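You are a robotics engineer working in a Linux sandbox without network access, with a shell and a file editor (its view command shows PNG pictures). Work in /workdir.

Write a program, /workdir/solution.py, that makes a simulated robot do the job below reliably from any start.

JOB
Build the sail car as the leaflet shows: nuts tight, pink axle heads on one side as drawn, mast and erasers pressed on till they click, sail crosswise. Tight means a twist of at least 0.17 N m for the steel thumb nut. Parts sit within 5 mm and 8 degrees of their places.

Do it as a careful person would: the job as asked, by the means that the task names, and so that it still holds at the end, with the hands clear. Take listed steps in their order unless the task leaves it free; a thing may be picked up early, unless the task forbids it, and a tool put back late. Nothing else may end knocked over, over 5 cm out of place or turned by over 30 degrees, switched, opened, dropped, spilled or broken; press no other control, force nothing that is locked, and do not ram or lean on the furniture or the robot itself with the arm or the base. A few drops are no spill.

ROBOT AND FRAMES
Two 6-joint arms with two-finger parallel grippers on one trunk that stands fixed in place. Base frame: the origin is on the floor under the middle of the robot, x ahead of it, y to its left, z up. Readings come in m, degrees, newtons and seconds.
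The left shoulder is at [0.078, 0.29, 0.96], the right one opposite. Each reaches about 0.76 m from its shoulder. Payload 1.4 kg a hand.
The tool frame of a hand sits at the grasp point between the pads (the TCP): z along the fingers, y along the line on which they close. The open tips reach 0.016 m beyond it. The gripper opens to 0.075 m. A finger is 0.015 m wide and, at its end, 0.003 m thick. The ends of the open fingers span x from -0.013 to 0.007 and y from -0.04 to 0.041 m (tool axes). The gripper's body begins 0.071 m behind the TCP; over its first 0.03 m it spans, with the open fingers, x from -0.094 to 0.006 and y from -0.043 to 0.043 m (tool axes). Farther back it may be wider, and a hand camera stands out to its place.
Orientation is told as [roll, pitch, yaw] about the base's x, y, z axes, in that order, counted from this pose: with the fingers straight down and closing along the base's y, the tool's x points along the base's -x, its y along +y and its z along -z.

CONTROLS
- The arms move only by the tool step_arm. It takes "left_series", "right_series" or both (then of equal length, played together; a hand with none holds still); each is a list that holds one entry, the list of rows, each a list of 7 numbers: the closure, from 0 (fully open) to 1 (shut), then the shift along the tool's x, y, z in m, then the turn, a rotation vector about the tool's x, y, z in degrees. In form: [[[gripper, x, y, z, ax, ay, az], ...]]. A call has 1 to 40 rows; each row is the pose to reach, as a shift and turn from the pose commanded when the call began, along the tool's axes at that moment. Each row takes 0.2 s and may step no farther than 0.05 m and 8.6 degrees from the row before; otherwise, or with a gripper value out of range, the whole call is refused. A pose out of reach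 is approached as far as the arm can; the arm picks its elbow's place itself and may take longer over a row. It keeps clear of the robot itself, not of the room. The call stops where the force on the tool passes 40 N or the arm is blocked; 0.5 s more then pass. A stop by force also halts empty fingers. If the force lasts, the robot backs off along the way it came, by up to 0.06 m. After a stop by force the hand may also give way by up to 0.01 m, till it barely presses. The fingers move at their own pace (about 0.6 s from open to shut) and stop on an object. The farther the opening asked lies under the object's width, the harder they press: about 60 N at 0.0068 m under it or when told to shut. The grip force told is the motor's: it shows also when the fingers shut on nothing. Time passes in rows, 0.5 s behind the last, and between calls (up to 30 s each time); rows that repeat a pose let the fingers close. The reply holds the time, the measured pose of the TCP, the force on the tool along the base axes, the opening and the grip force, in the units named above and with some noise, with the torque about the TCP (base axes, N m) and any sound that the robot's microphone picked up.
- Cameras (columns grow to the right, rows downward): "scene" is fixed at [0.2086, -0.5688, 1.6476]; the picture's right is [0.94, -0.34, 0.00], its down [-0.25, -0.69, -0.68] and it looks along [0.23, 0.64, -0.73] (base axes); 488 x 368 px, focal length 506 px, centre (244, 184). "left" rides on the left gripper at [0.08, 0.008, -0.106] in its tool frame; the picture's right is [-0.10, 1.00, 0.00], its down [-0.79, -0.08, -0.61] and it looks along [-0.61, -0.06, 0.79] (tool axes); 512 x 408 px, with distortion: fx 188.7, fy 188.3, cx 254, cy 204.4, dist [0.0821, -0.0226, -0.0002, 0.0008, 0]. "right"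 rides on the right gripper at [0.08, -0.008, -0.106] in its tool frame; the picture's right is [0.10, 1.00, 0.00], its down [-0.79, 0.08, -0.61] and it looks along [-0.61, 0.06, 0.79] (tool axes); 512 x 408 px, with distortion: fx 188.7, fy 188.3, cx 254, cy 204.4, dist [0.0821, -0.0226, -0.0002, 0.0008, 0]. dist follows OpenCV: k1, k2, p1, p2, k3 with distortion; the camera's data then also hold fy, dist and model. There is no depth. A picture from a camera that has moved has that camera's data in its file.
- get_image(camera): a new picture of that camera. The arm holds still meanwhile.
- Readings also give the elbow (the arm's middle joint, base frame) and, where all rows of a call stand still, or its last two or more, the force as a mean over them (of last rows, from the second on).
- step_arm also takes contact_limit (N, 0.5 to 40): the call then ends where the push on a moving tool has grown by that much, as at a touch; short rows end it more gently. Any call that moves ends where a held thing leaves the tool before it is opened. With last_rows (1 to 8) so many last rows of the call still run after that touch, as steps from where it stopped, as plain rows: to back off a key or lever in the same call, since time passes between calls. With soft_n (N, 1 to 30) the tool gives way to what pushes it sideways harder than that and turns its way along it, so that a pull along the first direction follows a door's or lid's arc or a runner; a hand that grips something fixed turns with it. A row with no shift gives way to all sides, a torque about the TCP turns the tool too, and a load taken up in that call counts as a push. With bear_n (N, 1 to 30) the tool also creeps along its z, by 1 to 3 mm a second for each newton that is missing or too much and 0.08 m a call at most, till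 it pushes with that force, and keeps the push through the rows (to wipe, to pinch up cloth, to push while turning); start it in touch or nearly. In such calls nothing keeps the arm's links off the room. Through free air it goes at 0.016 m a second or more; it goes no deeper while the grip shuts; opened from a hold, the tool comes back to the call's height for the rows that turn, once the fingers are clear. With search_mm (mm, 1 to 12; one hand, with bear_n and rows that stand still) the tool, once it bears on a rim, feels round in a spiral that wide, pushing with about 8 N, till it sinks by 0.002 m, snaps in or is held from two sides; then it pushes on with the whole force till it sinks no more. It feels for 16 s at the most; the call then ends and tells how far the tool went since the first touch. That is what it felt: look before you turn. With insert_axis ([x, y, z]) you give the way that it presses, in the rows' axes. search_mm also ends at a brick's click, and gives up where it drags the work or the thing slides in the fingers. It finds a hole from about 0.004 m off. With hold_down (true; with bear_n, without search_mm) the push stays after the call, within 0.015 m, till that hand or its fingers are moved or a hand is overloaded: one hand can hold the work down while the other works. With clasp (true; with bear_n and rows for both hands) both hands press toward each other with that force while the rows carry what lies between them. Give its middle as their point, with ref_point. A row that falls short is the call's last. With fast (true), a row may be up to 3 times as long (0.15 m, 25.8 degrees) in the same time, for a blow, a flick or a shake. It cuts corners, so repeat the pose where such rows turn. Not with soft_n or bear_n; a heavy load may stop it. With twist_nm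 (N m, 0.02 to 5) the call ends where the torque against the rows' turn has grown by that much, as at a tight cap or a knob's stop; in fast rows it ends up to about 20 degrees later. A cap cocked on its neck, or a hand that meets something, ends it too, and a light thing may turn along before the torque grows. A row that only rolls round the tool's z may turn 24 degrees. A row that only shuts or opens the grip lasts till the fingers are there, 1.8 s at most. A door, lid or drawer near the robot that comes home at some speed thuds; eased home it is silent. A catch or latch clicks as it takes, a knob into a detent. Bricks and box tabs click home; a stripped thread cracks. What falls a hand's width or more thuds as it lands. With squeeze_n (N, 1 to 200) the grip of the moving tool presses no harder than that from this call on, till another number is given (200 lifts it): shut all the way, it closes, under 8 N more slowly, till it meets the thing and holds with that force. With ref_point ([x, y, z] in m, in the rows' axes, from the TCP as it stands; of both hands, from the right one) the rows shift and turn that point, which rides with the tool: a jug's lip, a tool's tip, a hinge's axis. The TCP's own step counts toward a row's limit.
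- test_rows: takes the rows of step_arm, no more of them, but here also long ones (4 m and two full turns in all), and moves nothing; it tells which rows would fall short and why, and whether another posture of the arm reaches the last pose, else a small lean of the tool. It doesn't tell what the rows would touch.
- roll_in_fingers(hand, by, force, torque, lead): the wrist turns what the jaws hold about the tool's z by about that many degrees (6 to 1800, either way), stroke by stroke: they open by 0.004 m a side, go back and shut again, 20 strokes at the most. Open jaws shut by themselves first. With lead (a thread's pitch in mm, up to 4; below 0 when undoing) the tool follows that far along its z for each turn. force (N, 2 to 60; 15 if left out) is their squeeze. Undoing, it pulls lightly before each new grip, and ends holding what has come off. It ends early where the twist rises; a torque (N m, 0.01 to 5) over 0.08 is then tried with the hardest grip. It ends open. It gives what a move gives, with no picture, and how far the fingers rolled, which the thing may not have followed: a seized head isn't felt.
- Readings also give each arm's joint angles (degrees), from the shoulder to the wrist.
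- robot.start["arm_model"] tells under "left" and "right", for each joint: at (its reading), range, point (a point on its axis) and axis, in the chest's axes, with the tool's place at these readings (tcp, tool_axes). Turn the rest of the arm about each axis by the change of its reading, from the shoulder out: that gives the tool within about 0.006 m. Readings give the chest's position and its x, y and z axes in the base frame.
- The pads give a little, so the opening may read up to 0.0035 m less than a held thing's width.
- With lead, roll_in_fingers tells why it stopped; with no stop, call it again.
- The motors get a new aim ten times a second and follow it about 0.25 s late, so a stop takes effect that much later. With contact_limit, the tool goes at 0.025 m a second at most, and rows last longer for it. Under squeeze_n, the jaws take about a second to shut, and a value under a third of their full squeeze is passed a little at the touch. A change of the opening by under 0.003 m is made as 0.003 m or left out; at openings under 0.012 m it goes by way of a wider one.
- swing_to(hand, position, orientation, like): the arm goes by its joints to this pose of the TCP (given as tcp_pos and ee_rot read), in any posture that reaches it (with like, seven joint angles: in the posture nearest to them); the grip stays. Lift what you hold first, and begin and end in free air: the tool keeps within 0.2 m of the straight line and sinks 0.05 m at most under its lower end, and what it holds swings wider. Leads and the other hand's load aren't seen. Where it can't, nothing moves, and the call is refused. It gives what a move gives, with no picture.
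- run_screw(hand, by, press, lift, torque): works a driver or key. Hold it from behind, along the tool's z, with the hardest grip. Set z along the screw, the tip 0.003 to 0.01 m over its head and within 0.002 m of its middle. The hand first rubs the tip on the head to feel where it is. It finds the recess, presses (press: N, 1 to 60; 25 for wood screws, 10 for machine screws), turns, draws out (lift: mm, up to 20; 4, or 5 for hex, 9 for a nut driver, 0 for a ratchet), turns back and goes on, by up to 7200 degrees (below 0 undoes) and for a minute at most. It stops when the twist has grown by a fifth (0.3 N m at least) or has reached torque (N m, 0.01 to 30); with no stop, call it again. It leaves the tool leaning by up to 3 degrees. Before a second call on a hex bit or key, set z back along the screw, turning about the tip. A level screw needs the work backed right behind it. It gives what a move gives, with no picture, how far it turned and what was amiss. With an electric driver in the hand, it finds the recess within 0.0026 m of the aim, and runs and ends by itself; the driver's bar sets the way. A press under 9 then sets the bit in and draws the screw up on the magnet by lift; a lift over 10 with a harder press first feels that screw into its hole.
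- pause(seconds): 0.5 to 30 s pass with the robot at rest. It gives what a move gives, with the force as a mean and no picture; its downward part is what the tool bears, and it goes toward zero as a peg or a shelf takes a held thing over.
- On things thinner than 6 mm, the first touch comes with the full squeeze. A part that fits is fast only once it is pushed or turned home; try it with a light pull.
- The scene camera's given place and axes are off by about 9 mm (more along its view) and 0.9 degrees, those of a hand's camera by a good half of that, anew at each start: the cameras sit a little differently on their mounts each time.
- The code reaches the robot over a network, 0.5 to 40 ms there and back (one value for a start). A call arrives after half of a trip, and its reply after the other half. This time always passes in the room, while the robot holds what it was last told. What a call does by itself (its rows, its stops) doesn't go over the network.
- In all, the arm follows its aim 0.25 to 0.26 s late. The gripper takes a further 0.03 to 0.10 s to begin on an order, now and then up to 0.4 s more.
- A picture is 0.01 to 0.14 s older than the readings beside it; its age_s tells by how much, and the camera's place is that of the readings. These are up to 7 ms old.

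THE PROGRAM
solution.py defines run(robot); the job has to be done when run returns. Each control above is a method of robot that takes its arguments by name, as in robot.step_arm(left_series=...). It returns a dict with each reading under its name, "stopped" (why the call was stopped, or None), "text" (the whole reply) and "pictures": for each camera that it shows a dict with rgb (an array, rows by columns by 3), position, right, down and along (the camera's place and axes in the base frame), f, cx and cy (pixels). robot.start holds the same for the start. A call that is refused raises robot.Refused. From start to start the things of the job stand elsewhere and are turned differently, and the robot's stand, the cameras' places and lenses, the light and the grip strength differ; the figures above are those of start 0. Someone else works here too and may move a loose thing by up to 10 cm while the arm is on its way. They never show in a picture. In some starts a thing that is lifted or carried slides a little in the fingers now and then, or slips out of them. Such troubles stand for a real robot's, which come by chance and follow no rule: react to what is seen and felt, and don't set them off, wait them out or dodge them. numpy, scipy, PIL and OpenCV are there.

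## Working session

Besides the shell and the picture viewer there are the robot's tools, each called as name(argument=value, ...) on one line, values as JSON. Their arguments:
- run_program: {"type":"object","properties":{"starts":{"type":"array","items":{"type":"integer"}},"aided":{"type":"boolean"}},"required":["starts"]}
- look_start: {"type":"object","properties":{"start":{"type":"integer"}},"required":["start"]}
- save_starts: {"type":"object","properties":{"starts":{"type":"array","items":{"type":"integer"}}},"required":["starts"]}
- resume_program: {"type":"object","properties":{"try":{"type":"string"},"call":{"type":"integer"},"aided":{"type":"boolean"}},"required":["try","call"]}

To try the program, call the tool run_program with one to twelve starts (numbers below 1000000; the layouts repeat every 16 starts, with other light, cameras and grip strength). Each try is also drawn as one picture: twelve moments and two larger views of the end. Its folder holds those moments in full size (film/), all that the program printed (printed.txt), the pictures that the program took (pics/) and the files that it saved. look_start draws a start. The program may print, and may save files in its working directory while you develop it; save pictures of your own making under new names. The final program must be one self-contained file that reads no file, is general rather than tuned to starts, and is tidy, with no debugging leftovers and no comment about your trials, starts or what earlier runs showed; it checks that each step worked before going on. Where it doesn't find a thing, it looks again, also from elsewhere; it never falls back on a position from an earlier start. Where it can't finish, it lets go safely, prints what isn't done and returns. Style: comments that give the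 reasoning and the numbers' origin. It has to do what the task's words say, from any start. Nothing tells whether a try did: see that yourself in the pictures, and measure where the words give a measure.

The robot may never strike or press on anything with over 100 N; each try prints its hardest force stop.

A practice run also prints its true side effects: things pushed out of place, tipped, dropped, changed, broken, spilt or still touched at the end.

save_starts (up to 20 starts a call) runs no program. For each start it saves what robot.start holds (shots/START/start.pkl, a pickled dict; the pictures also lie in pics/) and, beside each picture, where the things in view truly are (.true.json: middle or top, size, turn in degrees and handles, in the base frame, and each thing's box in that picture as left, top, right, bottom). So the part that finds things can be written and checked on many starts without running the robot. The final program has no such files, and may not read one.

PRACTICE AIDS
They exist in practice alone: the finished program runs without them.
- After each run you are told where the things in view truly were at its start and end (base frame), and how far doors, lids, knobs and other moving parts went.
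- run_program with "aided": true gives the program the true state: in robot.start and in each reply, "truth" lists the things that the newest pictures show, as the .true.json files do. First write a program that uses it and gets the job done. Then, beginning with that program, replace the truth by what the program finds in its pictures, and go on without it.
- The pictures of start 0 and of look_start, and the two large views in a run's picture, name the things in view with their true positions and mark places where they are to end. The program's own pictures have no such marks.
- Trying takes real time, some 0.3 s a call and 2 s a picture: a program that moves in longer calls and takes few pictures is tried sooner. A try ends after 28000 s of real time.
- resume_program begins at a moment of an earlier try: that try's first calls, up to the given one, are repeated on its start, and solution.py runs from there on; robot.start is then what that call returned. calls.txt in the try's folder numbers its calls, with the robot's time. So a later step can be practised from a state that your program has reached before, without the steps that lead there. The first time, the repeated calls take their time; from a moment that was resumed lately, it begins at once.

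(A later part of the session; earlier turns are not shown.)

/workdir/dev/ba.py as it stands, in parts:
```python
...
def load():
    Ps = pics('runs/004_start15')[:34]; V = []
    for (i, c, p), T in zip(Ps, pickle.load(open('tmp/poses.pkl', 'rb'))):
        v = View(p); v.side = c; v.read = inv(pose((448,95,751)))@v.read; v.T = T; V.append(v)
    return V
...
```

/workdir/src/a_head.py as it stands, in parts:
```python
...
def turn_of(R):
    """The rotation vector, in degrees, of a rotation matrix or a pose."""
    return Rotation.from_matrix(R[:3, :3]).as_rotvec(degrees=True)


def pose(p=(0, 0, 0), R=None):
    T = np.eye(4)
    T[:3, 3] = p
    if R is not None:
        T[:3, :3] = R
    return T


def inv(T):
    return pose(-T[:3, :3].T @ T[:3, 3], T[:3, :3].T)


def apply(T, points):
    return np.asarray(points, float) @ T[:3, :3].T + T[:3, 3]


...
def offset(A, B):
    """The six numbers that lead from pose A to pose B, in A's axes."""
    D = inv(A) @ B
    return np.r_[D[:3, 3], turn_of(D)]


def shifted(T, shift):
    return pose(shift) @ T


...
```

View /workdir/start0/pics/000_scene.png

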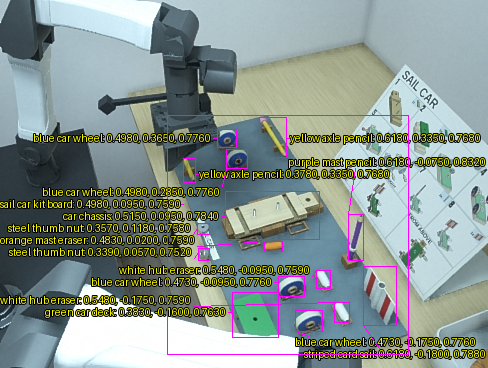

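View /workdir/start0/pics/000_left.png

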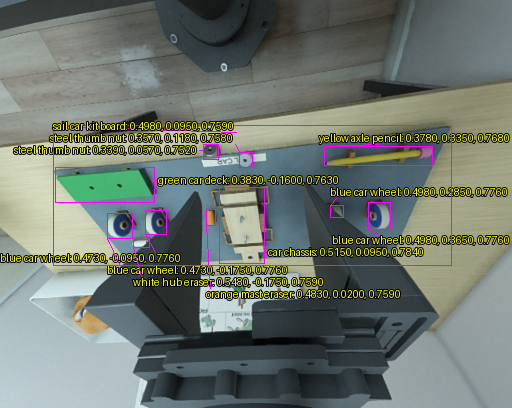

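```bash
cd /workdir; cat > src/c_kin.py <<'EOF'


# ---------------------------------------------------------------------------------------------
# An arm's geometry, as robot.start["arm_model"] gives it. side is +1 (left) or -1 (right).
# ---------------------------------------------------------------------------------------------

ROOT = np.array([60.0, 300.0, 0.0])     # the left arm's first joint, from the chest
SHOULDER, UPPER, FORE, WRIST, HAND = 20.0, 264.0, 252.24, 74.0, 166.5      # the links' lengths
BEND = 13.76                            # the elbow's reading when the arm is straight
ASIDE = 44.0                            # the TCP lies this far off the roll axis, along the tool's x
LOWEST = np.array([-148.0, -88, 2, -88, 2, -118])
HIGHEST = np.array([173.0, 118, 175, 88, 178, 118])
DOWN = np.diag([-1.0, 1.0, -1.0])       # the tool's axes at roll, pitch, yaw = 0


def spin(axis, degrees):
    """Rotation matrices about x, y or z (axis 0, 1 or 2) for one angle or many."""
    a, i, j = np.radians(degrees), (axis + 1) % 3, (axis + 2) % 3
    R = np.zeros(np.shape(a) + (3, 3))
    R[..., axis, axis] = 1
    R[..., i, i] = R[..., j, j] = np.cos(a)
    R[..., j, i], R[..., i, j] = np.sin(a), -np.sin(a)
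    return R


def chain(q, side):
    """For six joint angles: a point on each joint's axis, those axes, and the tool's pose from the chest."""
    A = spin(2, -side * q[0])
    upper, fore, B = A @ spin(1, [q[1], q[1] + q[2] - BEND, q[1] + q[2] + q[3]])
    C = B @ spin(0, -side * (q[4] - 90))
    R = C @ spin(2, -side * q[5])
    points = np.cumsum([ROOT * [1, side, 1], SHOULDER * A[:, 0], UPPER * upper[:, 2], FORE * fore[:, 2],
                        WRIST * B[:, 2], HAND * C[:, 2]], axis=0)
    axes = np.array([-side * Z, A[:, 1], A[:, 1], A[:, 1], -side * B[:, 0], -side * C[:, 2]])
    return points, axes, pose(points[5] + ASIDE * R[:, 0], R)


def jacobian(q, side, at=(0, 0, 0)):
    """How a point of the tool shifts and turns (chest's axes) for each degree of each joint."""
    points, axes, T = chain(q, side)
    return np.vstack([np.radians(np.cross(axes, apply(T, at) - points)).T, axes.T])


def solve_joints(T, side):
    """The joint angles for one tool pose or many (from the chest), and the reach to spare in mm."""
    R = T[..., :3, :3]
    w = T[..., :3, 3] - HAND * R[..., 2] - ASIDE * R[..., 0] - ROOT * [1, side, 1]
    bearing = np.degrees(np.arctan2(w[..., 1], w[..., 0]))
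    M = spin(2, -bearing) @ R
    pitch = np.degrees(np.arctan2(M[..., 0, 2], M[..., 2, 2])) % 360
    lean = -np.degrees(np.arcsin(np.clip(M[..., 1, 2], -1, 1)))
    N = spin(0, -lean) @ spin(1, -pitch) @ M
    roll = np.degrees(np.arctan2(N[..., 1, 0], N[..., 0, 0]))
    out = np.hypot(w[..., 0], w[..., 1]) - SHOULDER - WRIST * np.sin(np.radians(pitch))
    up = w[..., 2] - WRIST * np.cos(np.radians(pitch))
    span = np.hypot(out, up)
    bend = np.arccos(np.clip((span ** 2 - UPPER ** 2 - FORE ** 2) / (2 * UPPER * FORE), -1, 1))
    shoulder = np.degrees(np.arctan2(out, up) - np.arctan2(FORE * np.sin(bend), UPPER + FORE * np.cos(bend)))
    elbow = np.degrees(bend) + BEND
    q = np.stack([-side * bearing, shoulder, elbow, pitch - shoulder - elbow, 90 - side * lean, -side * roll], -1)
    return q, UPPER + FORE - span
EOF
cat > dev/rec.py <<'EOF'

import time, pickle, os, sys
np.set_printoptions(precision=2, suppress=True, linewidth=170)
LOG = []
class Rec:
    def __init__(s, robot): s.r = robot; s.start = robot.start; s.Refused = robot.Refused; LOG.append(('start', {}, robot.start))
    def __getattr__(s, n):
        f = getattr(s.r, n)
        def g(**k):
            o = f(**k); LOG.append((n, k, o)); return o
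        return g
def dump(): pickle.dump(LOG, open('log.pkl', 'wb'))
EOF
cat > dev/e4.py <<'EOF'
DATA = []
K = np.array([80,80,80,10,10,10.])
class A:
    def __init__(s, robot, name):
        s.robot, s.name, s.side = robot, name, 1 if name == 'left' else -1; s.g = 1.0; s.take(robot.start)
    def take(s, o):
        s.o = o; s.chest = pose(1000*np.array(o['chest position']), np.array(o['chest axes']).T)
        s.T = inv(s.chest) @ pose(1000*np.array(o[s.name+'_tcp_pos']), Rotation.from_euler('xyz', o[s.name+'_ee_rot'], degrees=True).as_matrix()@DOWN)
        s.q = solve_joints(s.T, s.side)[0]; s.w = np.r_[o[s.name+'_force'], o[s.name+'_ft_torque']]
    def swing(s, p, rot):
        o = s.robot.swing_to(hand=s.name, position=list(p), orientation=list(rot)); s.take(o)
        s.c = solve_joints(inv(s.chest) @ pose(1000*np.array(p), Rotation.from_euler('xyz', rot, degrees=True).as_matrix()@DOWN), s.side)[0]
        print('swing', s.c, s.c-s.q, o['stopped'], o['text'][:300])
    def to(s, c, n=2, tag='', hold=1, **k):
        C = chain(s.c, s.side)[2]
        rows = [offset(C, chain(s.c+(c-s.c)*min(1, (i+1)/n), s.side)[2]) for i in range(n+hold)]
        o = s.robot.step_arm(**{s.name+'_series': [[[s.g, *map(float, r[:3]/1000), *map(float, r[3:])] for r in rows]]}, **k)
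        s.c = c; s.take(o); DATA.append((tag, s.name, s.c.copy(), s.q.copy(), s.w.copy(), o['time_s'], o['stopped']))
        if o['stopped'] or any('reach' in k for k in o): print(tag, 'STOP', o['stopped'], [(k, o[k]) for k in o if 'reach' in k], o['text'][-300:])
        if o['stopped']: s.c = s.q.copy()
        return o
    def move(s, d, **k): return s.to(solve_joints(shifted(chain(s.c, s.side)[2], d), s.side)[0], **k)
    def push(s, d, top, tag):
        c0, T0, q0 = s.c.copy(), s.T.copy(), s.q.copy()
        for F in list(range(3, top+1, 3)):
            c = c0 + np.degrees(np.degrees(jacobian(q0, s.side, (0,0,14))[:3].T @ (F*np.array(d)))/1000/K)
            o = s.to(c, 3, tag); print(tag, F, 'moved', apply(s.T, (0,0,14))-apply(T0, (0,0,14)), turn_of(s.T@inv(T0)), 'w', s.w, 'e', s.c-s.q)
            if o['stopped']: return
        s.to(c0, 10, tag)
def run(robot):
    robot = Rec(robot)
    try:
        R, L = A(robot, 'right'), A(robot, 'left')
        print(robot.test_rows(right_series=[[[0,0,0,0,0,0,0]]])['text'][:400])
        for a, p, rot in ((L, (.45,.3,.90), (0,-30,-20)), (R, (.40,-.15,.90), (0,-20,0))):
            a.swing(p, rot)
            for d, n in [(3,4),(1,2),(.3,1),(.3,1)]+[(-.2,1)]*4+[(-.5,1)]*4+[(-3,4),(-.3,1)]+[(.2,1)]*4+[(.5,1)]*3+[(2,2),(-2,1),(2,1)]:
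                a.to(a.c+d*np.array([1,-1,1,1,1,1]), n, 'step')
        R.swing((.40,.0,.80), (0,-25,0))
        for i in range(14):
            R.move((0,0,-4), tag='down'); e = chain(R.c,-1)[2][2,3]-R.T[2,3]
            if i == 1: e0 = e
            if i > 1 and e < e0-3: break
        print('touch', i, R.T[:3,3]); z0 = R.T[2,3]
        R.push((0,0,-1), 30, 'pushz')
        R.swing((.40,-.02,.85), (0,-15,0)); R.swing((.448,.02,.83), (0,-20,0))
        for i in range(3): R.move((0,0,z0+9-R.T[2,3]), n=4, tag='low')
        for i in range(14):
            R.move((0,4,0), tag='side'); e = chain(R.c,-1)[2][1,3]-R.T[1,3]
            if i == 1: e0 = e
            if i > 1 and e > e0+3: break
        print('touch', i, R.T[:3,3])
        R.push((0,1,0), 24, 'pushy')
    finally:
        dump(); pickle.dump(DATA, open('data.pkl','wb'))
EOF
cat src/a_head.py src/c_kin.py dev/rec.py dev/e4.py > solution.py; python - <<'EOF'
import pickle,sys
sys.path.insert(0,'dev')
exec(open('solution.py').read())
d=pickle.load(open('shots/3/start.pkl','rb')); print([k for k in d]); print(d['chest position'], d['chest axes'])
for n,s in (('left',1),('right',-1)):
    class Rb: start=d
    a=A(Rb,n); print(a.q, d[n+'_joint angles'], offset(chain(a.q,s)[2],a.T))
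print(d['pictures']['left']['position'], d['pictures']['left']['right'])
print(d['arm_model']['left'])
EOF
```

```text
['stopped', 'text', 'time_s', 'left_tcp_pos', 'left_ee_rot', 'left_force', 'left_ft_torque', 'left_finger_gap', 'left_grasp_force', 'left_joint angles', 'left_elbow', 'right_tcp_pos', 'right_ee_rot', 'right_force', 'right_ft_torque', 'right_finger_gap', 'right_grasp_force', 'right_joint angles', 'right_elbow', 'chest position', 'chest axes', 'pictures', 'arm_model']
[-0.0, -0.0001, 0.9599] [[1.0, 0.0004, 0.0], [-0.0004, 1.0, 0.0], [0.0, 0.0, 1.0]]
[ 8.86 14.49 87.11 78.4  90.    8.94] [8.9, 14.6, 0.0, 87.1, 78.4, 90.0, 9.0] [ 0. -0. -0. -0.  0. -0.]
[-26.84   5.02  99.15  75.69  91.16 -26.72] [-26.9, 5.0, 0.0, 99.2, 75.6, 91.1, -26.8] [ 0.  0.  0. -0. -0. -0.]
[0.27 0.25 1.09] [0.1 1.  0. ]
{'at': [8.87, 14.56, 0.0, 87.09, 78.37, 90.01, 8.96], 'range': [[-148.0, 173.0], [-88.0, 118.0], [0.0, 0.0], [2.0, 175.0], [-88.0, 88.0], [2.0, 178.0], [-118.0, 118.0]], 'point': [[0.06, 0.3, -0.0409], [0.0798, 0.2969, 0.0], [0.0798, 0.2969, 0.0], [0.1454, 0.2867, 0.2555], [0.3944, 0.2478, 0.2648], [0.4334, 0.2417, 0.1908], [0.3944, 0.2478, 0.1555]], 'axis': [[0.0, 0.0, -1.0], [0.1542, 0.988, 0.0], [0.0, 0.0, 0.0], [0.1542, 0.988, 0.0], [0.1542, 0.988, 0.0], [0.988, -0.1542, -0.0004], [0.0003, -0.0003, 1.0]], 'slides': [False, False, False, False, False, False, False], 'tcp': [0.3503, 0.2478, 0.0245], 'tool_axes': [[-1.0, -0.0016, 0.0003], [-0.0016, 1.0, 0.0003], [-0.0003, 0.0003, -1.0]]}
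```

run_program(starts=[15])

```text
start 15: the program ran to its end; ended at 103 s after 92 calls; force stops 0; side effects: sail car board is still touched; picture: runs/006_start15/film.png
truly, at the start (base frame, m): yellow axle pencil middle [0.328, 0.335, 0.768], turned -12.0 degrees; blue car wheel middle [0.448, 0.285, 0.776], turned 0.0 degrees; blue car wheel middle [0.423, -0.095, 0.776], turned 0.0 degrees; yellow axle pencil middle [0.568, 0.335, 0.768], turned -12.0 degrees; blue car wheel middle [0.448, 0.365, 0.776], turned 0.0 degrees; blue car wheel middle [0.423, -0.175, 0.776], turned 0.0 degrees; green car deck middle [0.333, -0.16, 0.763], turned 0.0 degrees; striped card sail middle [0.568, -0.18, 0.788], turned -90.0 degrees; white hub eraser middle [0.498, -0.095, 0.759], turned 90.0 degrees; white hub eraser middle [0.498, -0.175, 0.759], turned 90.0 degrees; steel thumb nut middle [0.316, 0.146, 0.758], turned -75.0 degrees; steel thumb nut middle [0.317, 0.081, 0.758], turned -175.0 degrees; purple mast pencil middle [0.568, -0.075, 0.832], turned -90.0 degrees; orange mast eraser middle [0.563, 0.154, 0.759], turned 73.0 degrees; car chassis middle [0.465, 0.095, 0.784], turned -90.0 degrees; sail car kit board middle [0.448, 0.095, 0.759], turned -90.0 degrees
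truly, at the end (base frame, m): yellow axle pencil middle [0.328, 0.335, 0.768], turned -13.0 degrees; blue car wheel middle [0.448, 0.285, 0.776], turned 0.0 degrees; blue car wheel middle [0.423, -0.095, 0.776], turned 0.0 degrees; yellow axle pencil middle [0.568, 0.335, 0.768], turned -13.0 degrees; blue car wheel middle [0.448, 0.365, 0.776], turned 0.0 degrees; blue car wheel middle [0.423, -0.175, 0.776], turned 0.0 degrees; green car deck middle [0.333, -0.16, 0.763], turned 0.0 degrees; striped card sail middle [0.568, -0.18, 0.788], turned -90.0 degrees; white hub eraser middle [0.498, -0.095, 0.759], turned 90.0 degrees; white hub eraser middle [0.498, -0.175, 0.759], turned 90.0 degrees; steel thumb nut middle [0.316, 0.146, 0.758], turned -75.0 degrees; steel thumb nut middle [0.317, 0.081, 0.758], turned -175.0 degrees; purple mast pencil middle [0.568, -0.075, 0.832], turned -90.0 degrees; orange mast eraser middle [0.563, 0.154, 0.759], turned 73.0 degrees; car chassis middle [0.465, 0.095, 0.784], turned -90.0 degrees; sail car kit board middle [0.448, 0.095, 0.759], turned -90.0 degrees
e [-0.02  7.7   3.74  4.24 -2.59  0.3 ]
pushz 24 moved [-5.51 -4.57 -6.63] [-0.92  1.11  0.39] w [-0.4  -0.1  27.2   0.08 -0.11  0.  ] e [-0.09  8.38  4.16  4.93 -3.    0.27]
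pushz 27 moved [-6.87 -6.32 -9.66] [-1.2   1.41  0.47] w [-0.6  -0.7  28.6   0.12 -0.16 -0.05] e [-0.04  9.05  4.45  5.94 -3.37  0.39]
pushz 30 moved [ -7.66  -6.68 -10.22] [-1.48  1.71  0.45] w [-3.   -3.8  31.1   0.15 -0.25 -0.01] e [-0.08  9.77  5.34  6.25 -3.78  0.33]
swing [39.53 38.22 82.24 47.86 99.48 38.56] [ 0.03 -0.09 -0.38  0.3  -0.05 -0.19] None time_s: 80.7
left_tcp_pos: [0.4269, 0.2877, 0.8984]
left_ee_rot: [0.0, -26.3, -19.1]
left_force: [0.7, -0.1, -0.7]
left_ft_torque: [0.01, -0.05, 0.01]
left_finger_gap: 0.0
left_grasp_force: 37.3
left_joint angles: [0.2, 10.1, 0.0, 113.6, 31.2, 81.7, -17.1]
left_elbow: [0.1261, 0.2999, 1.22]
right_tc
swing [ 40.68  50.86  65.17  48.54 102.88  38.93] [ 0.01  0.49 -0.53  0.1  -0.09 -0.07] None time_s: 81.6
left_tcp_pos: [0.4269, 0.2882, 0.898]
left_ee_rot: [0.0, -26.3, -19.0]
left_force: [0.5, -0.4, -0.7]
left_ft_torque: [-0.01, -0.06, -0.02]
left_finger_gap: 0.0
left_grasp_force: 37.7
left_joint angles: [0.1, 10.1, 0.0, 113.7, 31.2, 81.7, -17.1]
left_elbow: [0.1261, 0.2999, 1.22]
right_t
touch 6 [ 448.3   43.2 -184.7]
pushy 3 moved [-0.87  1.83  0.47] [0.09 0.3  0.33] w [-2.8  -6.1   0.5   0.16 -0.01  0.04] e [ 0.99 -0.24  0.09 -4.27 -2.47  1.12]
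pushy 6 moved [-1.05  3.2   0.77] [0.46 0.2  0.37] w [ 1.9  -5.1   1.7   0.06  0.06  0.07] e [ 1.79 -0.33 -0.74 -6.81 -4.62  1.81]
pushy 9 moved [-1.45  4.54  0.97] [0.55 0.2  0.6 ] w [-0.7  -9.3   0.8   0.1   0.01  0.07] e [ 2.52 -0.67 -1.07 -9.82 -6.86  2.67]
pushy 12 moved [-1.87  5.8   1.36] [0.83 0.31 0.8 ] w [ -1.   -13.4    0.4    0.05   0.05   0.09] e [  3.33  -0.92  -1.54 -12.73  -8.9    3.52]
pushy 15 moved [-2.27  7.01  1.35] [0.92 0.31 0.94] w [ -2.4  -18.4    1.3    0.15  -0.1    0.08] e [  4.08  -1.28  -1.89 -15.72 -11.17   4.29]
pushy STOP stopped in row 4 (right hand): the arm was blocked (hand on something outside); the commanded pose is now the measured one []  allow a turn about the tool's z of: [70.0, -160.0]
chest position: [-0.0, 0.0001, 0.9598]
chest axes: [[1.0, 0.0002, 0.0], [-0.0002, 1.0, 0.0], [0.0, 0.0, 1.0]]
stops so far: 1
stopped in row 4 (right hand): the arm was blocked (hand on something outside); the commanded pose is now the measured one
pushy 18 moved [ -9.77 -10.52  -1.21] [-3.46  1.7   2.02] w [-2.5  -2.5   0.8  -0.21  0.03  0.06] e [0. 0. 0. 0. 0. 0.]
```

```bash
cd /workdir; grep -v '^left_\|^right_\|^chest' runs/006_start15/printed.txt | cut -c1-200 | head -50; python - <<'EOF'
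import pickle,numpy as np
np.set_printoptions(precision=2,suppress=True,linewidth=170)
D=pickle.load(open('runs/006_start15/data.pkl','rb'))
pc=pq=None
for tag,n,c,q,w,t,st in D:
    if tag in('step',):
        if pc is not None: print(n[0], 'dc %.1f'%(c-pc)[0], 'dq',q-pq,'e',c-q, t)
    pc,pq=c,q
log=pickle.load(open('runs/006_start15/log.pkl','rb'))
print(log[1][2]['text']); print(log[5][2]['text'])
EOF
```

```text
every row is in reach
swing [ -2.52  12.25 111.51  28.17  78.96 -19.76] [ 0.14 -0.03  0.14  0.14 -0.42 -0.19] None time_s: 1.1
swing [ 24.8   15.89 104.45  41.39  98.25  23.48] [-0.18  0.41 -0.05  0.3   0.01  0.02] None time_s: 26.4
right
swing [ 44.12  39.46  93.73  28.3  107.11  41.31] [-0.11  0.04 -0.15 -0.31  0.   -0.04] None time_s: 51.3
touch 10 [ 399.38    0.7  -193.34]
pushz 3 moved [-0.02 -1.1  -0.91] [-0.09  0.1   0.16] w [-6.3  -4.4   6.7   0.1  -0.14 -0.11] e [ 0.03  2.27  0.73 -0.67 -0.27  0.2 ]
pushz 6 moved [-0.54 -0.59 -0.95] [-0.09  0.11  0.26] w [-1.4  -0.5  10.5  -0.02  0.08  0.01] e [-0.06  3.21  1.26  0.2  -0.67  0.21]
pushz 9 moved [-0.77 -1.09 -1.36] [-0.09  0.21  0.26] w [-2.4  -0.8  13.4   0.03 -0.04 -0.03] e [-0.    4.15  1.73  1.08 -1.    0.24]
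pushz 12 moved [-1.19 -1.07 -2.  ] [-0.    0.21  0.3 ] w [-0.8  -0.8  17.    0.01  0.03 -0.01] e [-0.01  5.1   2.06  2.2  -1.33  0.25]
pushz 15 moved [-1.43 -1.31 -2.42] [-0.18  0.41  0.32] w [-1.4  -1.8  19.7   0.   -0.03  0.02] e [-0.01  5.87  2.89  2.69 -1.73  0.27]
pushz 18 moved [-1.93 -1.81 -2.72] [-0.18  0.41  0.32] w [-1.2  -0.8  21.8   0.02 -0.03 -0.03] e [-0.01  6.9   3.19  3.71 -2.14  0.27]
pushz 21 moved [-3.32 -3.19 -3.99] [-0.55  0.71  0.35] w [-2.2  -1.5  24.4   0.07 -0.08 -0.01] e [-0.02  7.7   3.74  4.24 -2.59  0.3 ]
pushz 24 moved [-5.51 -4.57 -6.63] [-0.92  1.11  0.39] w [-0.4  -0.1  27.2   0.08 -0.11  0.  ] e [-0.09  8.38  4.16  4.93 -3.    0.27]
pushz 27 moved [-6.87 -6.32 -9.66] [-1.2   1.41  0.47] w [-0.6  -0.7  28.6   0.12 -0.16 -0.05] e [-0.04  9.05  4.45  5.94 -3.37  0.39]
pushz 30 moved [ -7.66  -6.68 -10.22] [-1.48  1.71  0.45] w [-3.   -3.8  31.1   0.15 -0.25 -0.01] e [-0.08  9.77  5.34  6.25 -3.78  0.33]
swing [39.53 38.22 82.24 47.86 99.48 38.56] [ 0.03 -0.09 -0.38  0.3  -0.05 -0.19] None time_s: 80.7
swing [ 40.68  50.86  65.17  48.54 102.88  38.93] [ 0.01  0.49 -0.53  0.1  -0.09 -0.07] None time_s: 81.6
touch 6 [ 448.3   43.2 -184.7]
pushy 3 moved [-0.87  1.83  0.47] [0.09 0.3  0.33] w [-2.8  -6.1   0.5   0.16 -0.01  0.04] e [ 0.99 -0.24  0.09 -4.27 -2.47  1.12]
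pushy 6 moved [-1.05  3.2   0.77] [0.46 0.2  0.37] w [ 1.9  -5.1   1.7   0.06  0.06  0.07] e [ 1.79 -0.33 -0.74 -6.81 -4.62  1.81]
pushy 9 moved [-1.45  4.54  0.97] [0.55 0.2  0.6 ] w [-0.7  -9.3   0.8   0.1   0.01  0.07] e [ 2.52 -0.67 -1.07 -9.82 -6.86  2.67]
pushy 12 moved [-1.87  5.8   1.36] [0.83 0.31 0.8 ] w [ -1.   -13.4    0.4    0.05   0.05   0.09] e [  3.33  -0.92  -1.54 -12.73  -8.9    3.52]
pushy 15 moved [-2.27  7.01  1.35] [0.92 0.31 0.94] w [ -2.4  -18.4    1.3    0.15  -0.1    0.08] e [  4.08  -1.28  -1.89 -15.72 -11.17   4.29]
pushy STOP stopped in row 4 (right hand): the arm was blocked (hand on something outside); the commanded pose is now the measured one []  allow a turn about the tool's z of: [70.0, -160.0]
stops so far: 1
stopped in row 4 (right hand): the arm was blocked (hand on something outside); the commanded pose is now the measured one
pushy 18 moved [ -9.77 -10.52  -1.21] [-3.46  1.7   2.02] w [-2.5  -2.5   0.8  -0.21  0.03  0.06] e [0. 0. 0. 0. 0. 0.]
l dc 1.0 dq [ 0.97 -1.05  1.06  1.21  0.88  0.89] e [-0.02 -0.36  0.18  0.11  0.18 -0.  ] 3.8
l dc 0.3 dq [ 0.07 -0.56  0.77  0.01 -0.01  0.04] e [ 0.2  -0.1  -0.29  0.41  0.49  0.26] 4.7
l dc 0.3 dq [ 0.35 -0.07  0.02  0.42  0.53  0.64] e [ 0.16 -0.32 -0.02  0.28  0.26 -0.07] 5.6
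l dc -0.2 dq [-0.13  0.03 -0.06  0.04 -0.05 -0.12] e [ 0.08 -0.16 -0.15  0.04  0.11 -0.16] 6.6
l dc -0.2 dq [-0.03 -0.08 -0.03 -0.1  -0.01 -0.09] e [-0.09  0.12 -0.32 -0.06 -0.08 -0.27] 7.5
l dc -0.2 dq [-0.32  0.17 -0.44 -0.27 -0.31 -0.49] e [ 0.03  0.15 -0.08  0.01  0.04  0.03] 8.4
l dc -0.2 dq [-0.08  0.02 -0.07  0.03  0.07 -0.07] e [-0.1   0.33 -0.21 -0.22 -0.23 -0.1 ] 9.3
l dc -0.5 dq [-0.44  0.74 -0.77 -0.27 -0.4  -0.18] e [-0.16  0.09  0.06 -0.45 -0.33 -0.43] 10.3
l dc -0.5 dq [-0.48  0.51 -0.22 -1.09 -0.49 -0.59] e [-0.17  0.08 -0.22  0.15 -0.34 -0.33] 11.2
l dc -0.5 dq [-0.4   0.55 -0.59 -0.55 -0.5  -0.71] e [-0.28  0.03 -0.13  0.2  -0.35 -0.12] 12.2
l dc -0.5 dq [-0.65  0.33 -0.35 -0.03 -0.5  -0.31] e [-0.12  0.2  -0.28 -0.28 -0.35 -0.31] 13.1
l dc -3.0 dq [-3.29  3.31 -3.65 -2.74 -3.44 -3.44] e [ 0.16 -0.11  0.37 -0.54  0.1   0.12] 14.6
l dc -0.3 dq [-0.2   0.   -0.02 -0.63 -0.03 -0.03] e [ 0.06  0.18  0.09 -0.21 -0.17 -0.15] 15.5
l dc 0.2 dq [ 0.24  0.07  0.3  -0.21  0.14  0.08] e [ 0.02 -0.08 -0.01  0.2  -0.11 -0.03] 16.5
l dc 0.2 dq [ 0.06 -0.07  0.17  0.46 -0.02  0.02] e [ 0.16 -0.21  0.02 -0.06  0.11  0.15] 17.4
l dc 0.2 dq [ 0.   -0.03  0.12 -0.04 -0.14  0.08] e [ 0.36 -0.38  0.1   0.18  0.45  0.27] 18.3
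l dc 0.2 dq [ 0.43 -0.09  0.03  0.63  0.5   0.16] e [ 0.13 -0.5   0.27 -0.25  0.15  0.31] 19.3
l dc 0.5 dq [ 0.53 -0.56  0.53  0.52  0.41  0.61] e [ 0.1  -0.44  0.23 -0.26  0.24  0.19] 20.2
l dc 0.5 dq [ 0.38 -0.45  0.45  0.13  0.51  0.56] e [ 0.23 -0.49  0.28  0.11  0.23  0.13] 21.1
l dc 0.5 dq [ 0.48 -0.69  0.69  0.31  0.36  0.19] e [ 0.25 -0.3   0.09  0.3   0.37  0.44] 22.1
l dc 2.0 dq [ 1.93 -1.87  1.67  2.23  1.9   2.08] e [ 0.32 -0.43  0.42  0.08  0.47  0.37] 23.2
l dc -2.0 dq [-1.4   1.28 -1.47 -1.7  -1.06 -1.47] e [-0.28  0.29 -0.11 -0.22 -0.47 -0.17] 24.1
l dc 2.0 dq [ 1.49 -0.88  1.08  2.02  1.36  1.59] e [ 0.23 -0.83  0.81 -0.24  0.17  0.25] 25.1
r dc 27.5 dq [27.66  2.98 -6.31 13.17 19.52 43.71] e [ 0.1  -0.36  0.25  0.    0.14 -0.03] 27.9
r dc 1.0 dq [ 0.97 -1.22  1.26  0.57  0.68  0.65] e [ 0.13 -0.15 -0.01  0.44  0.46  0.32] 29.0
r dc 0.3 dq [ 0.32 -0.17  0.17  0.43  0.53  0.57] e [ 0.11 -0.28  0.12  0.3   0.23  0.05] 29.9
r dc 0.3 dq [ 0.34 -0.32  0.4   0.39  0.45  0.13] e [ 0.07 -0.26  0.01  0.21  0.08  0.22] 30.9
r dc -0.2 dq [-0.01  0.02 -0.02  0.   -0.   -0.01] e [-0.12 -0.07 -0.16  0.01 -0.12  0.03] 31.8
r dc -0.2 dq [-0.16 -0.03  0.03 -0.31 -0.12 -0.21] e [-0.16  0.15 -0.39  0.12 -0.19  0.03] 32.8
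r dc -0.2 dq [-0.31  0.27 -0.67  0.16 -0.45 -0.06] e [-0.05  0.08  0.08 -0.24  0.05 -0.11] 33.7
r dc -0.2 dq [-0.01  0.29 -0.46  0.12  0.13 -0.01] e [-0.24 -0.    0.33 -0.56 -0.28 -0.29] 34.6
r dc -0.5 dq [-0.54  0.29 -0.04 -0.63 -0.46 -0.3 ] e [-0.19  0.2  -0.12 -0.44 -0.32 -0.49] 35.5
r dc -0.5 dq [-0.49  0.55 -0.64 -0.62 -0.6  -0.87] e [-0.21  0.15  0.02 -0.32 -0.22 -0.12] 36.5
r dc -0.5 dq [-0.7   0.47 -0.35 -0.28 -0.51 -0.41] e [-0.01  0.18 -0.13 -0.54 -0.21 -0.21] 37.4
r dc -0.5 dq [-0.46  0.13 -0.25 -0.75 -0.57 -0.67] e [-0.05  0.55 -0.38 -0.29 -0.14 -0.04] 38.3
r dc -3.0 dq [-2.75  3.36 -3.27 -2.75 -2.62 -2.79] e [-0.3   0.18 -0.11 -0.54 -0.51 -0.25] 39.9
r dc -0.3 dq [-0.59  0.36 -0.26 -0.45 -0.62 -0.59] e [-0.01  0.13 -0.16 -0.39 -0.2   0.05] 40.8
r dc 0.2 dq [ 0.16  0.11 -0.06  0.    0.15  0.16] e [ 0.02 -0.18  0.1  -0.19 -0.14  0.09] 41.7
r dc 0.2 dq [ 0.17 -0.04  0.    0.17  0.08  0.08] e [ 0.06 -0.34  0.3  -0.17 -0.02  0.21] 42.7
r dc 0.2 dq [ 0.07 -0.22  0.49 -0.17 -0.02  0.08] e [ 0.19 -0.32  0.    0.2   0.2   0.33] 43.6
r dc 0.2 dq [ 0.14 -0.24  0.44  0.02  0.03  0.07] e [ 0.25 -0.28 -0.24  0.38  0.37  0.46] 44.5
r dc 0.5 dq [ 0.52 -0.56  0.33  0.49  0.63  0.8 ] e [ 0.23 -0.22 -0.07  0.39  0.24  0.16] 45.5
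r dc 0.5 dq [ 0.67 -0.32  0.34  0.46  0.59  0.42] e [ 0.06 -0.4   0.09  0.43  0.15  0.24] 46.4
r dc 0.5 dq [ 0.53 -0.47  0.36  0.59  0.57  0.66] e [ 0.03 -0.43  0.23  0.34  0.08  0.08] 47.3
r dc 2.0 dq [ 1.88 -2.15  2.29  1.82  1.66  1.79] e [ 0.16 -0.27 -0.06  0.52  0.42  0.29] 48.4
r dc -2.0 dq [-1.5   1.61 -2.16 -1.05 -1.13 -1.67] e [-0.34  0.12  0.1  -0.43 -0.45 -0.04] 49.4
r dc 2.0 dq [ 1.43 -1.1   1.53  1.63  1.37  1.77] e [ 0.23 -0.78  0.57 -0.06  0.18  0.19] 50.3
every row is in reach
time_s: 4.7
left_tcp_pos: [0.4114, 0.2812, 0.896]
left_ee_rot: [-0.1, -24.8, -18.8]
left_force: [2.1, -0.6, 0.0]
left_ft_torque: [-0.01, 0.03, -0.03]
left_finger_gap: 0.0
left_grasp_force: 38.0
left_joint angles: [1.6, 8.1, 0.0, 116.1, 32.0, 82.8, -15.7]
left_elbow: [0.1169, 0.2979, 1.221]
right_tcp_pos: [0.2817, -0.4322, 0.9842]
right_ee_rot: [-0.5, -0.1, -0.1]
right_force: [-1.5, 0.5, -0.6]
right_ft_torque: [0.0, -0.02, -0.01]
right_finger_gap: 0.0751
right_grasp_force: 0.1
right_joint angles: [-26.2, 5.1, 0.0, 98.3, 76.3, 90.5, -26.1]
right_elbow: [0.099, -0.319, 1.2231]
left joints allow a turn about the tool's z of: [100.0, -140.0]
chest position: [0.0001, 0.0, 0.9598]
chest axes: [[1.0, 0.0, 0.0], [0.0, 1.0, 0.0], [0.0, 0.0, 1.0]]
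```

```bash
cd /workdir; python - <<'EOF'
import pickle,numpy as np,cv2
np.set_printoptions(precision=2,suppress=True,linewidth=170)
D=pickle.load(open('runs/006_start15/data.pkl','rb'))
im=np.full((620,1500,3),255,np.uint8)
for r,nm in enumerate(('left','right')):
    S=[d for d in D if d[0]=='step' and d[1]==nm]
    c=np.array([d[2] for d in S]); q=np.array([d[3] for d in S])
    for j in range(6):
        x=(q[:,j]-q[:,j].mean())*32+125+250*j; y=155+310*r-(c-q)[:,j]*170
        cv2.line(im,(250*j,155+310*r),(250*j+240,155+310*r),(200,200,200))
        for i in range(len(x)):
            up = i==0 or c[i,j]>c[i-1,j]
            if i: cv2.line(im,(int(x[i-1]),int(y[i-1])),(int(x[i]),int(y[i])),(220,220,220))
            cv2.circle(im,(int(x[i]),int(y[i])),3,(0,0,255) if up else (255,0,0),-1)
cv2.imwrite('tmp/a.png',im)
log=pickle.load(open('runs/006_start15/log.pkl','rb'))
for n,k,o in log[3:14]: print(o['left_joint angles'], o['left_tcp_pos'], o['left_ee_rot'], o['left_force'], o['chest position'], o['chest axes'][0])
EOF
```

```text
[0.6, 9.8, 0.0, 114.3, 30.7, 81.9, -16.7] [0.4254, 0.2856, 0.8974] [0.0, -26.4, -19.0] [1.4, 1.1, 0.4] [0.0001, 0.0, 0.9598] [1.0, 0.0, 0.0]
[1.5, 8.7, 0.0, 115.3, 32.0, 82.7, -15.8] [0.4152, 0.2816, 0.8967] [0.0, -25.0, -18.8] [2.5, 0.1, 0.0] [0.0001, 0.0, 0.9598] [1.0, 0.0, 0.0]
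[1.6, 8.1, 0.0, 116.1, 32.0, 82.8, -15.7] [0.4114, 0.2812, 0.896] [-0.1, -24.8, -18.8] [2.1, -0.6, 0.0] [0.0001, 0.0, 0.9598] [1.0, 0.0, 0.0]
[1.9, 8.0, 0.0, 116.2, 32.4, 83.2, -15.2] [0.4094, 0.2802, 0.8958] [0.0, -24.3, -18.4] [1.1, 0.9, 0.4] [0.0001, 0.0, 0.9598] [1.0, 0.0, 0.0]
[1.8, 8.0, 0.0, 116.1, 32.4, 83.3, -15.2] [0.4096, 0.2809, 0.8959] [0.0, -24.3, -18.4] [-0.5, 0.4, 1.9] [0.0001, 0.0, 0.9598] [1.0, 0.0, 0.0]
[1.8, 8.0, 0.0, 116.0, 32.4, 83.3, -15.3] [0.4103, 0.2811, 0.8966] [0.1, -24.5, -18.5] [0.4, -0.3, -0.4] [0.0001, 0.0, 0.9598] [1.0, 0.0, 0.0]
[1.5, 8.2, 0.0, 115.6, 32.0, 82.9, -15.8] [0.4139, 0.2824, 0.8982] [0.2, -25.1, -18.8] [0.2, 0.6, 0.3] [0.0001, 0.0, 0.9598] [1.0, 0.0, 0.0]
[1.4, 8.2, 0.0, 115.6, 32.0, 82.9, -15.9] [0.4142, 0.2831, 0.8984] [0.3, -25.1, -18.8] [-1.8, -0.2, -0.4] [0.0001, 0.0, 0.9598] [1.0, 0.0, 0.0]
[0.9, 8.9, 0.0, 114.7, 31.9, 82.6, -16.0] [0.419, 0.2847, 0.8984] [0.1, -25.5, -18.6] [-2.2, -0.9, 0.3] [0.0001, 0.0, 0.9598] [1.0, 0.0, 0.0]
[0.5, 9.5, 0.0, 114.5, 30.8, 82.1, -16.6] [0.4244, 0.2867, 0.8978] [0.2, -26.4, -18.9] [0.0, -0.7, 0.0] [0.0001, 0.0, 0.9598] [1.0, 0.0, 0.0]
[0.0, 10.0, 0.0, 114.0, 30.1, 81.6, -17.4] [0.4296, 0.2883, 0.8983] [0.3, -27.1, -19.4] [1.2, 0.3, 3.5] [0.0001, 0.0, 0.9598] [1.0, 0.0, 0.0]
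```

View /workdir/tmp/a.png

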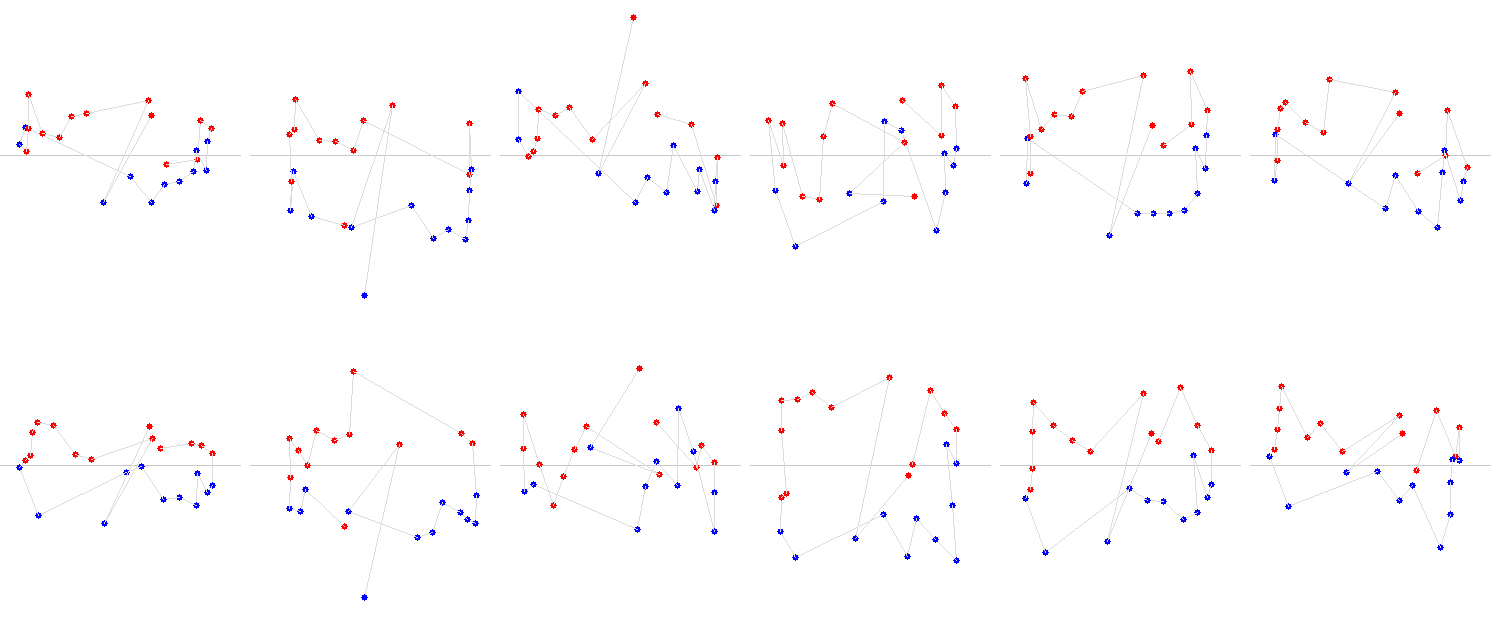

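```bash
cd /workdir; python - <<'EOF'
s=open('dev/e4.py').read().split('def run(robot)')[0]
s+='''
def seq(s, cs, tag=''):
    C = chain(s.c, s.side)[2]
    rows = [offset(C, chain(c, s.side)[2]) for c in cs]
    o = s.robot.step_arm(**{s.name+'_series': [[[s.g, *map(float, r[:3]/1000), *map(float, r[3:])] for r in rows]]})
    s.c = cs[-1]; s.take(o); DATA.append((tag, s.name, s.c.copy(), s.q.copy(), s.w.copy(), o['time_s'], o['stopped']))
def run(robot):
    robot = Rec(robot); rng = np.random.default_rng(0)
    try:
        a = A(robot, 'right'); a.swing((.50,-.05,.90), (0,-25,0)); q0 = a.c.copy()
        for j in (0,1,3):
            out = []
            for i in range(16): a.to(a.c+.1*np.eye(6)[j], 1, 'stair', hold=0); out.append((a.c-a.q)[j])
            print('stair', j, np.array(out))
        F = np.array([.25,.35,.3,.4,.35,.3])
        def err(t): return np.linalg.norm(chain(t,-1)[2][:3,3]-a.T[:3,3])
        res = {}
        for k in range(6):
            for name in ('integral','dither','dither2','pulse','away'):
                t = q0+rng.normal(0,1.5,6); a.to(t, 4, 'plain'); out = [err(t)]
                for i in range(4):
                    d = t-a.q
                    if name == 'integral': seq(a, [a.c+.8*d]*2, name)
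                    if name == 'dither': seq(a, [t+F*m*(-1)**n for n, m in enumerate(np.linspace(4,.5,10))]+[t], name)
                    if name == 'dither2': seq(a, [t+F*m*(-1)**(n//2) for n, m in enumerate(np.linspace(2.2,.5,12))]+[t], name)
                    if name == 'pulse': seq(a, [t+F*np.clip(d/.08,-1,1)]*2+[t], name)
                    if name == 'away':
                        seq(a, [t+(m*1.2-F*.6)*np.array([1,-1,1,1,1,1]) for m in (1,1,.7,.4,.2,.1,0)], name)
                    out.append(err(t))
                res.setdefault(name, []).append(out)
        for n in res: print(n); print(np.array(res[n]))
    finally:
        dump(); pickle.dump(DATA, open('data.pkl','wb'))
'''
open('dev/e5.py','w').write(s.replace(", o['stopped'], o['text'][:300])", ")"))
EOF
cat src/a_head.py src/c_kin.py dev/rec.py dev/e5.py > solution.py
```

```text
(no output)
```

run_program(starts=[3,4])

```text
start 3: the program ran to its end; ended at 321 s after 199 calls; force stops 0; side effects: none; picture: runs/007_start3/film.png
truly, at the start (base frame, m): yellow axle pencil middle [0.378, 0.335, 0.768], turned -12.0 degrees; blue car wheel middle [0.498, 0.285, 0.776], turned 0.0 degrees; blue car wheel middle [0.473, -0.095, 0.776], turned 0.0 degrees; yellow axle pencil middle [0.618, 0.335, 0.768], turned -12.0 degrees; blue car wheel middle [0.498, 0.365, 0.776], turned 0.0 degrees; blue car wheel middle [0.473, -0.175, 0.776], turned 0.0 degrees; green car deck middle [0.383, -0.16, 0.763], turned 0.0 degrees; striped card sail middle [0.618, -0.18, 0.788], turned -90.0 degrees; white hub eraser middle [0.548, -0.095, 0.759], turned 90.0 degrees; white hub eraser middle [0.548, -0.175, 0.759], turned 90.0 degrees; steel thumb nut middle [0.369, 0.095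, 0.758], turned -169.0 degrees; steel thumb nut middle [0.377, 0.154, 0.758], turned 43.0 degrees; purple mast pencil middle [0.618, -0.075, 0.832], turned -90.0 degrees; orange mast eraser middle [0.548, -0.017, 0.759], turned -29.0 degrees; car chassis middle [0.515, 0.095, 0.784], turned -90.0 degrees; sail car kit board middle [0.498, 0.095, 0.759], turned -90.0 degrees
truly, at the end (base frame, m): yellow axle pencil middle [0.378, 0.335, 0.768], turned -12.0 degrees; blue car wheel middle [0.498, 0.285, 0.776], turned 0.0 degrees; blue car wheel middle [0.473, -0.095, 0.776], turned 0.0 degrees; yellow axle pencil middle [0.618, 0.335, 0.768], turned -12.0 degrees; blue car wheel middle [0.498, 0.365, 0.776], turned 0.0 degrees; blue car wheel middle [0.473, -0.175, 0.776], turned 0.0 degrees; green car deck middle [0.383, -0.16, 0.763], turned 0.0 degrees; striped card sail middle [0.618, -0.18, 0.788], turned -90.0 degrees; white hub eraser middle [0.548, -0.095, 0.759], turned 90.0 degrees; white hub eraser middle [0.548, -0.175, 0.759], turned 90.0 degrees; steel thumb nut middle [0.369, 0.095, 0.758], turned -169.0 degrees; steel thumb nut middle [0.377, 0.154, 0.758], turned 43.0 degrees; purple mast pencil middle [0.618, -0.075, 0.832], turned -90.0 degrees; orange mast eraser middle [0.548, -0.017, 0.759], turned -29.0 degrees; car chassis middle [0.515, 0.095, 0.784], turned -90.0 degrees; sail car kit board middle [0.498, 0.095, 0.759], turned -90.0 degrees
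swing [ 31.39  43.14  63.86  51.29 102.72  28.96] [-0.59  0.43 -0.41  0.32  0.42  0.36]
stair 0 [-0.15 -0.04 -0.05  0.01  0.13  0.14  0.11  0.13  0.12  0.09  0.08  0.17  0.12  0.24  0.16  0.21]
stair 1 [-0.05  0.07  0.19 -0.02  0.08  0.09  0.22  0.38  0.34  0.36  0.24  0.45  0.47  0.19  0.3   0.28]
stair 3 [-0.2  -0.19 -0.07  0.05 -0.83 -0.73 -0.53 -0.39 -0.06 -0.22 -0.12 -0.37 -0.21 -0.05 -0.3  -0.13]
integral
[[3.9  0.41 0.88 4.14 1.55]
 [3.08 1.22 0.73 0.73 0.67]
 [3.93 0.94 0.94 1.44 2.  ]
 [3.13 0.88 1.27 2.79 2.93]
 [2.31 2.41 0.85 1.21 0.67]
 [5.23 2.95 1.34 1.41 1.38]]
dither
[[4.24 2.54 3.44 1.85 1.53]
 [3.49 0.75 1.97 1.07 2.26]
 [3.17 2.61 2.36 0.99 1.71]
 [6.63 1.7  2.08 1.54 1.95]
 [2.37 1.25 1.77 1.56 2.13]
 [2.93 1.85 2.33 1.57 2.03]]
dither2
[[3.71 0.91 2.15 1.93 0.99]
 [3.69 1.02 2.52 1.76 1.13]
 [2.73 0.76 1.54 1.07 1.04]
 [0.88 0.78 0.93 1.22 0.5 ]
 [5.41 0.79 1.64 0.6  1.51]
 [4.37 0.92 0.97 1.28 1.33]]
pulse
[[3.03 2.12 1.6  2.21 1.81]
 [5.43 0.83 1.23 1.75 0.6 ]
 [3.3  3.   1.06 1.93 3.12]
 [3.9  2.61 0.74 1.8  0.51]
 [1.95 2.16 1.18 0.79 1.6 ]
 [3.99 2.37 1.86 1.58 0.92]]
away
[[3.06 2.91 3.2  3.46 3.03]
 [0.49 2.69 2.85 2.27 3.72]
 [3.98 2.65 2.01 2.13 2.98]
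 [2.13 2.23 2.92 2.34 2.52]
 [2.33 2.34 1.03 3.21 2.51]
 [3.73 2.17 2.27 2.98 4.48]]

start 4: the program ran to its end; ended at 319 s after 199 calls; force stops 0; side effects: none; picture: runs/007_start4/film.png
truly, at the start (base frame, m): yellow axle pencil middle [0.378, 0.235, 0.768], turned -12.0 degrees; blue car wheel middle [0.498, 0.185, 0.776], turned 0.0 degrees; blue car wheel middle [0.473, -0.195, 0.776], turned 0.0 degrees; yellow axle pencil middle [0.618, 0.235, 0.768], turned -12.0 degrees; blue car wheel middle [0.498, 0.265, 0.776], turned 0.0 degrees; blue car wheel middle [0.473, -0.275, 0.776], turned 0.0 degrees; green car deck middle [0.383, -0.26, 0.763], turned 0.0 degrees; striped card sail middle [0.618, -0.28, 0.788], turned -90.0 degrees; white hub eraser middle [0.548, -0.195, 0.759], turned 90.0 degrees; white hub eraser middle [0.548, -0.275, 0.759], turned 90.0 degrees; steel thumb nut middle [0.378, 0.034, 0.758], turned 76.0 degrees; steel thumb nut middle [0.373, -0.12, 0.758], turned 90.0 degrees; purple mast pencil middle [0.618, -0.175, 0.832], turned -90.0 degrees; orange mast eraser middle [0.419, -0.083, 0.759], turned 159.0 degrees
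truly, at the end (base frame, m): yellow axle pencil middle [0.378, 0.235, 0.768], turned -12.0 degrees; blue car wheel middle [0.498, 0.185, 0.776], turned 0.0 degrees; blue car wheel middle [0.473, -0.195, 0.776], turned 0.0 degrees; yellow axle pencil middle [0.618, 0.235, 0.768], turned -12.0 degrees; blue car wheel middle [0.498, 0.265, 0.776], turned 0.0 degrees; blue car wheel middle [0.473, -0.275, 0.776], turned 0.0 degrees; green car deck middle [0.383, -0.26, 0.763], turned 0.0 degrees; striped card sail middle [0.618, -0.28, 0.788], turned -90.0 degrees; white hub eraser middle [0.548, -0.195, 0.759], turned 90.0 degrees; white hub eraser middle [0.548, -0.275, 0.759], turned 90.0 degrees; steel thumb nut middle [0.378, 0.034, 0.758], turned 76.0 degrees; steel thumb nut middle [0.373, -0.12, 0.758], turned 90.0 degrees; purple mast pencil middle [0.618, -0.175, 0.832], turned -90.0 degrees; orange mast eraser middle [0.419, -0.083, 0.759], turned 159.0 degrees; car chassis middle [0.516, -0.005, 0.784], turned -90.0 degrees; sail car kit board middle [0.498, -0.005, 0.759], turned -90.0 degrees
swing [ 31.38  43.14  63.97  51.19 102.72  28.95] [-0.5   0.39 -0.15  0.13  0.44 -0.01]
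stair 0 [-0.04  0.06 -0.07  0.08  0.09  0.17  0.1   0.07 -0.   -0.03  0.05  0.11  0.1   0.18  0.03  0.13]
stair 1 [ 0.07 -0.12 -0.01  0.12  0.22  0.27  0.1   0.22  0.27  0.34  0.44  0.14  0.23  0.45  0.22  0.21]
stair 3 [-0.2  -0.    0.09 -0.35 -0.27 -0.15 -0.02  0.1   0.3  -0.13  0.11  0.2  -0.42 -0.52 -0.45 -0.22]
integral
[[3.81 1.   0.65 0.76 0.72]
 [3.99 2.63 1.75 1.25 0.95]
 [3.96 0.4  0.42 0.59 0.54]
 [3.68 1.47 0.85 0.61 0.69]
 [4.81 2.47 1.72 2.05 2.24]
 [3.42 1.77 0.37 0.6  0.42]]
dither
[[3.7  1.67 1.73 1.62 2.74]
 [2.41 2.8  1.62 1.61 2.37]
 [3.73 2.13 3.26 1.71 2.98]
 [3.65 3.33 0.78 1.6  2.37]
 [4.42 2.52 2.93 1.66 2.83]
 [2.3  1.88 0.14 0.83 4.27]]
dither2
[[2.72 1.79 3.22 2.55 2.03]
 [3.76 2.13 0.71 2.19 1.22]
 [2.84 1.49 1.46 0.77 1.93]
 [1.03 1.94 1.83 2.36 1.52]
 [5.47 0.39 1.11 2.68 0.6 ]
 [3.11 1.66 1.16 1.83 3.11]]
pulse
[[3.58 0.8  0.88 1.52 2.09]
 [5.33 1.54 0.71 1.27 0.7 ]
 [4.3  1.96 0.45 1.19 0.18]
 [1.67 1.19 0.31 1.11 2.64]
 [3.44 2.24 2.73 2.88 0.96]
 [3.72 1.78 1.05 1.53 1.18]]
away
[[3.51 2.54 2.68 3.86 4.06]
 [3.83 2.1  2.53 1.86 2.26]
 [3.18 1.7  3.26 1.54 4.1 ]
 [3.88 3.77 2.24 3.86 3.59]
 [4.28 2.43 3.59 0.93 4.08]
 [2.61 1.38 1.13 4.05 2.78]]
```

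```bash
cd /workdir; ls runs
```

```text
002_start10
003_start0
004_start15
005_start15
006_start15
007_start3
007_start4
```

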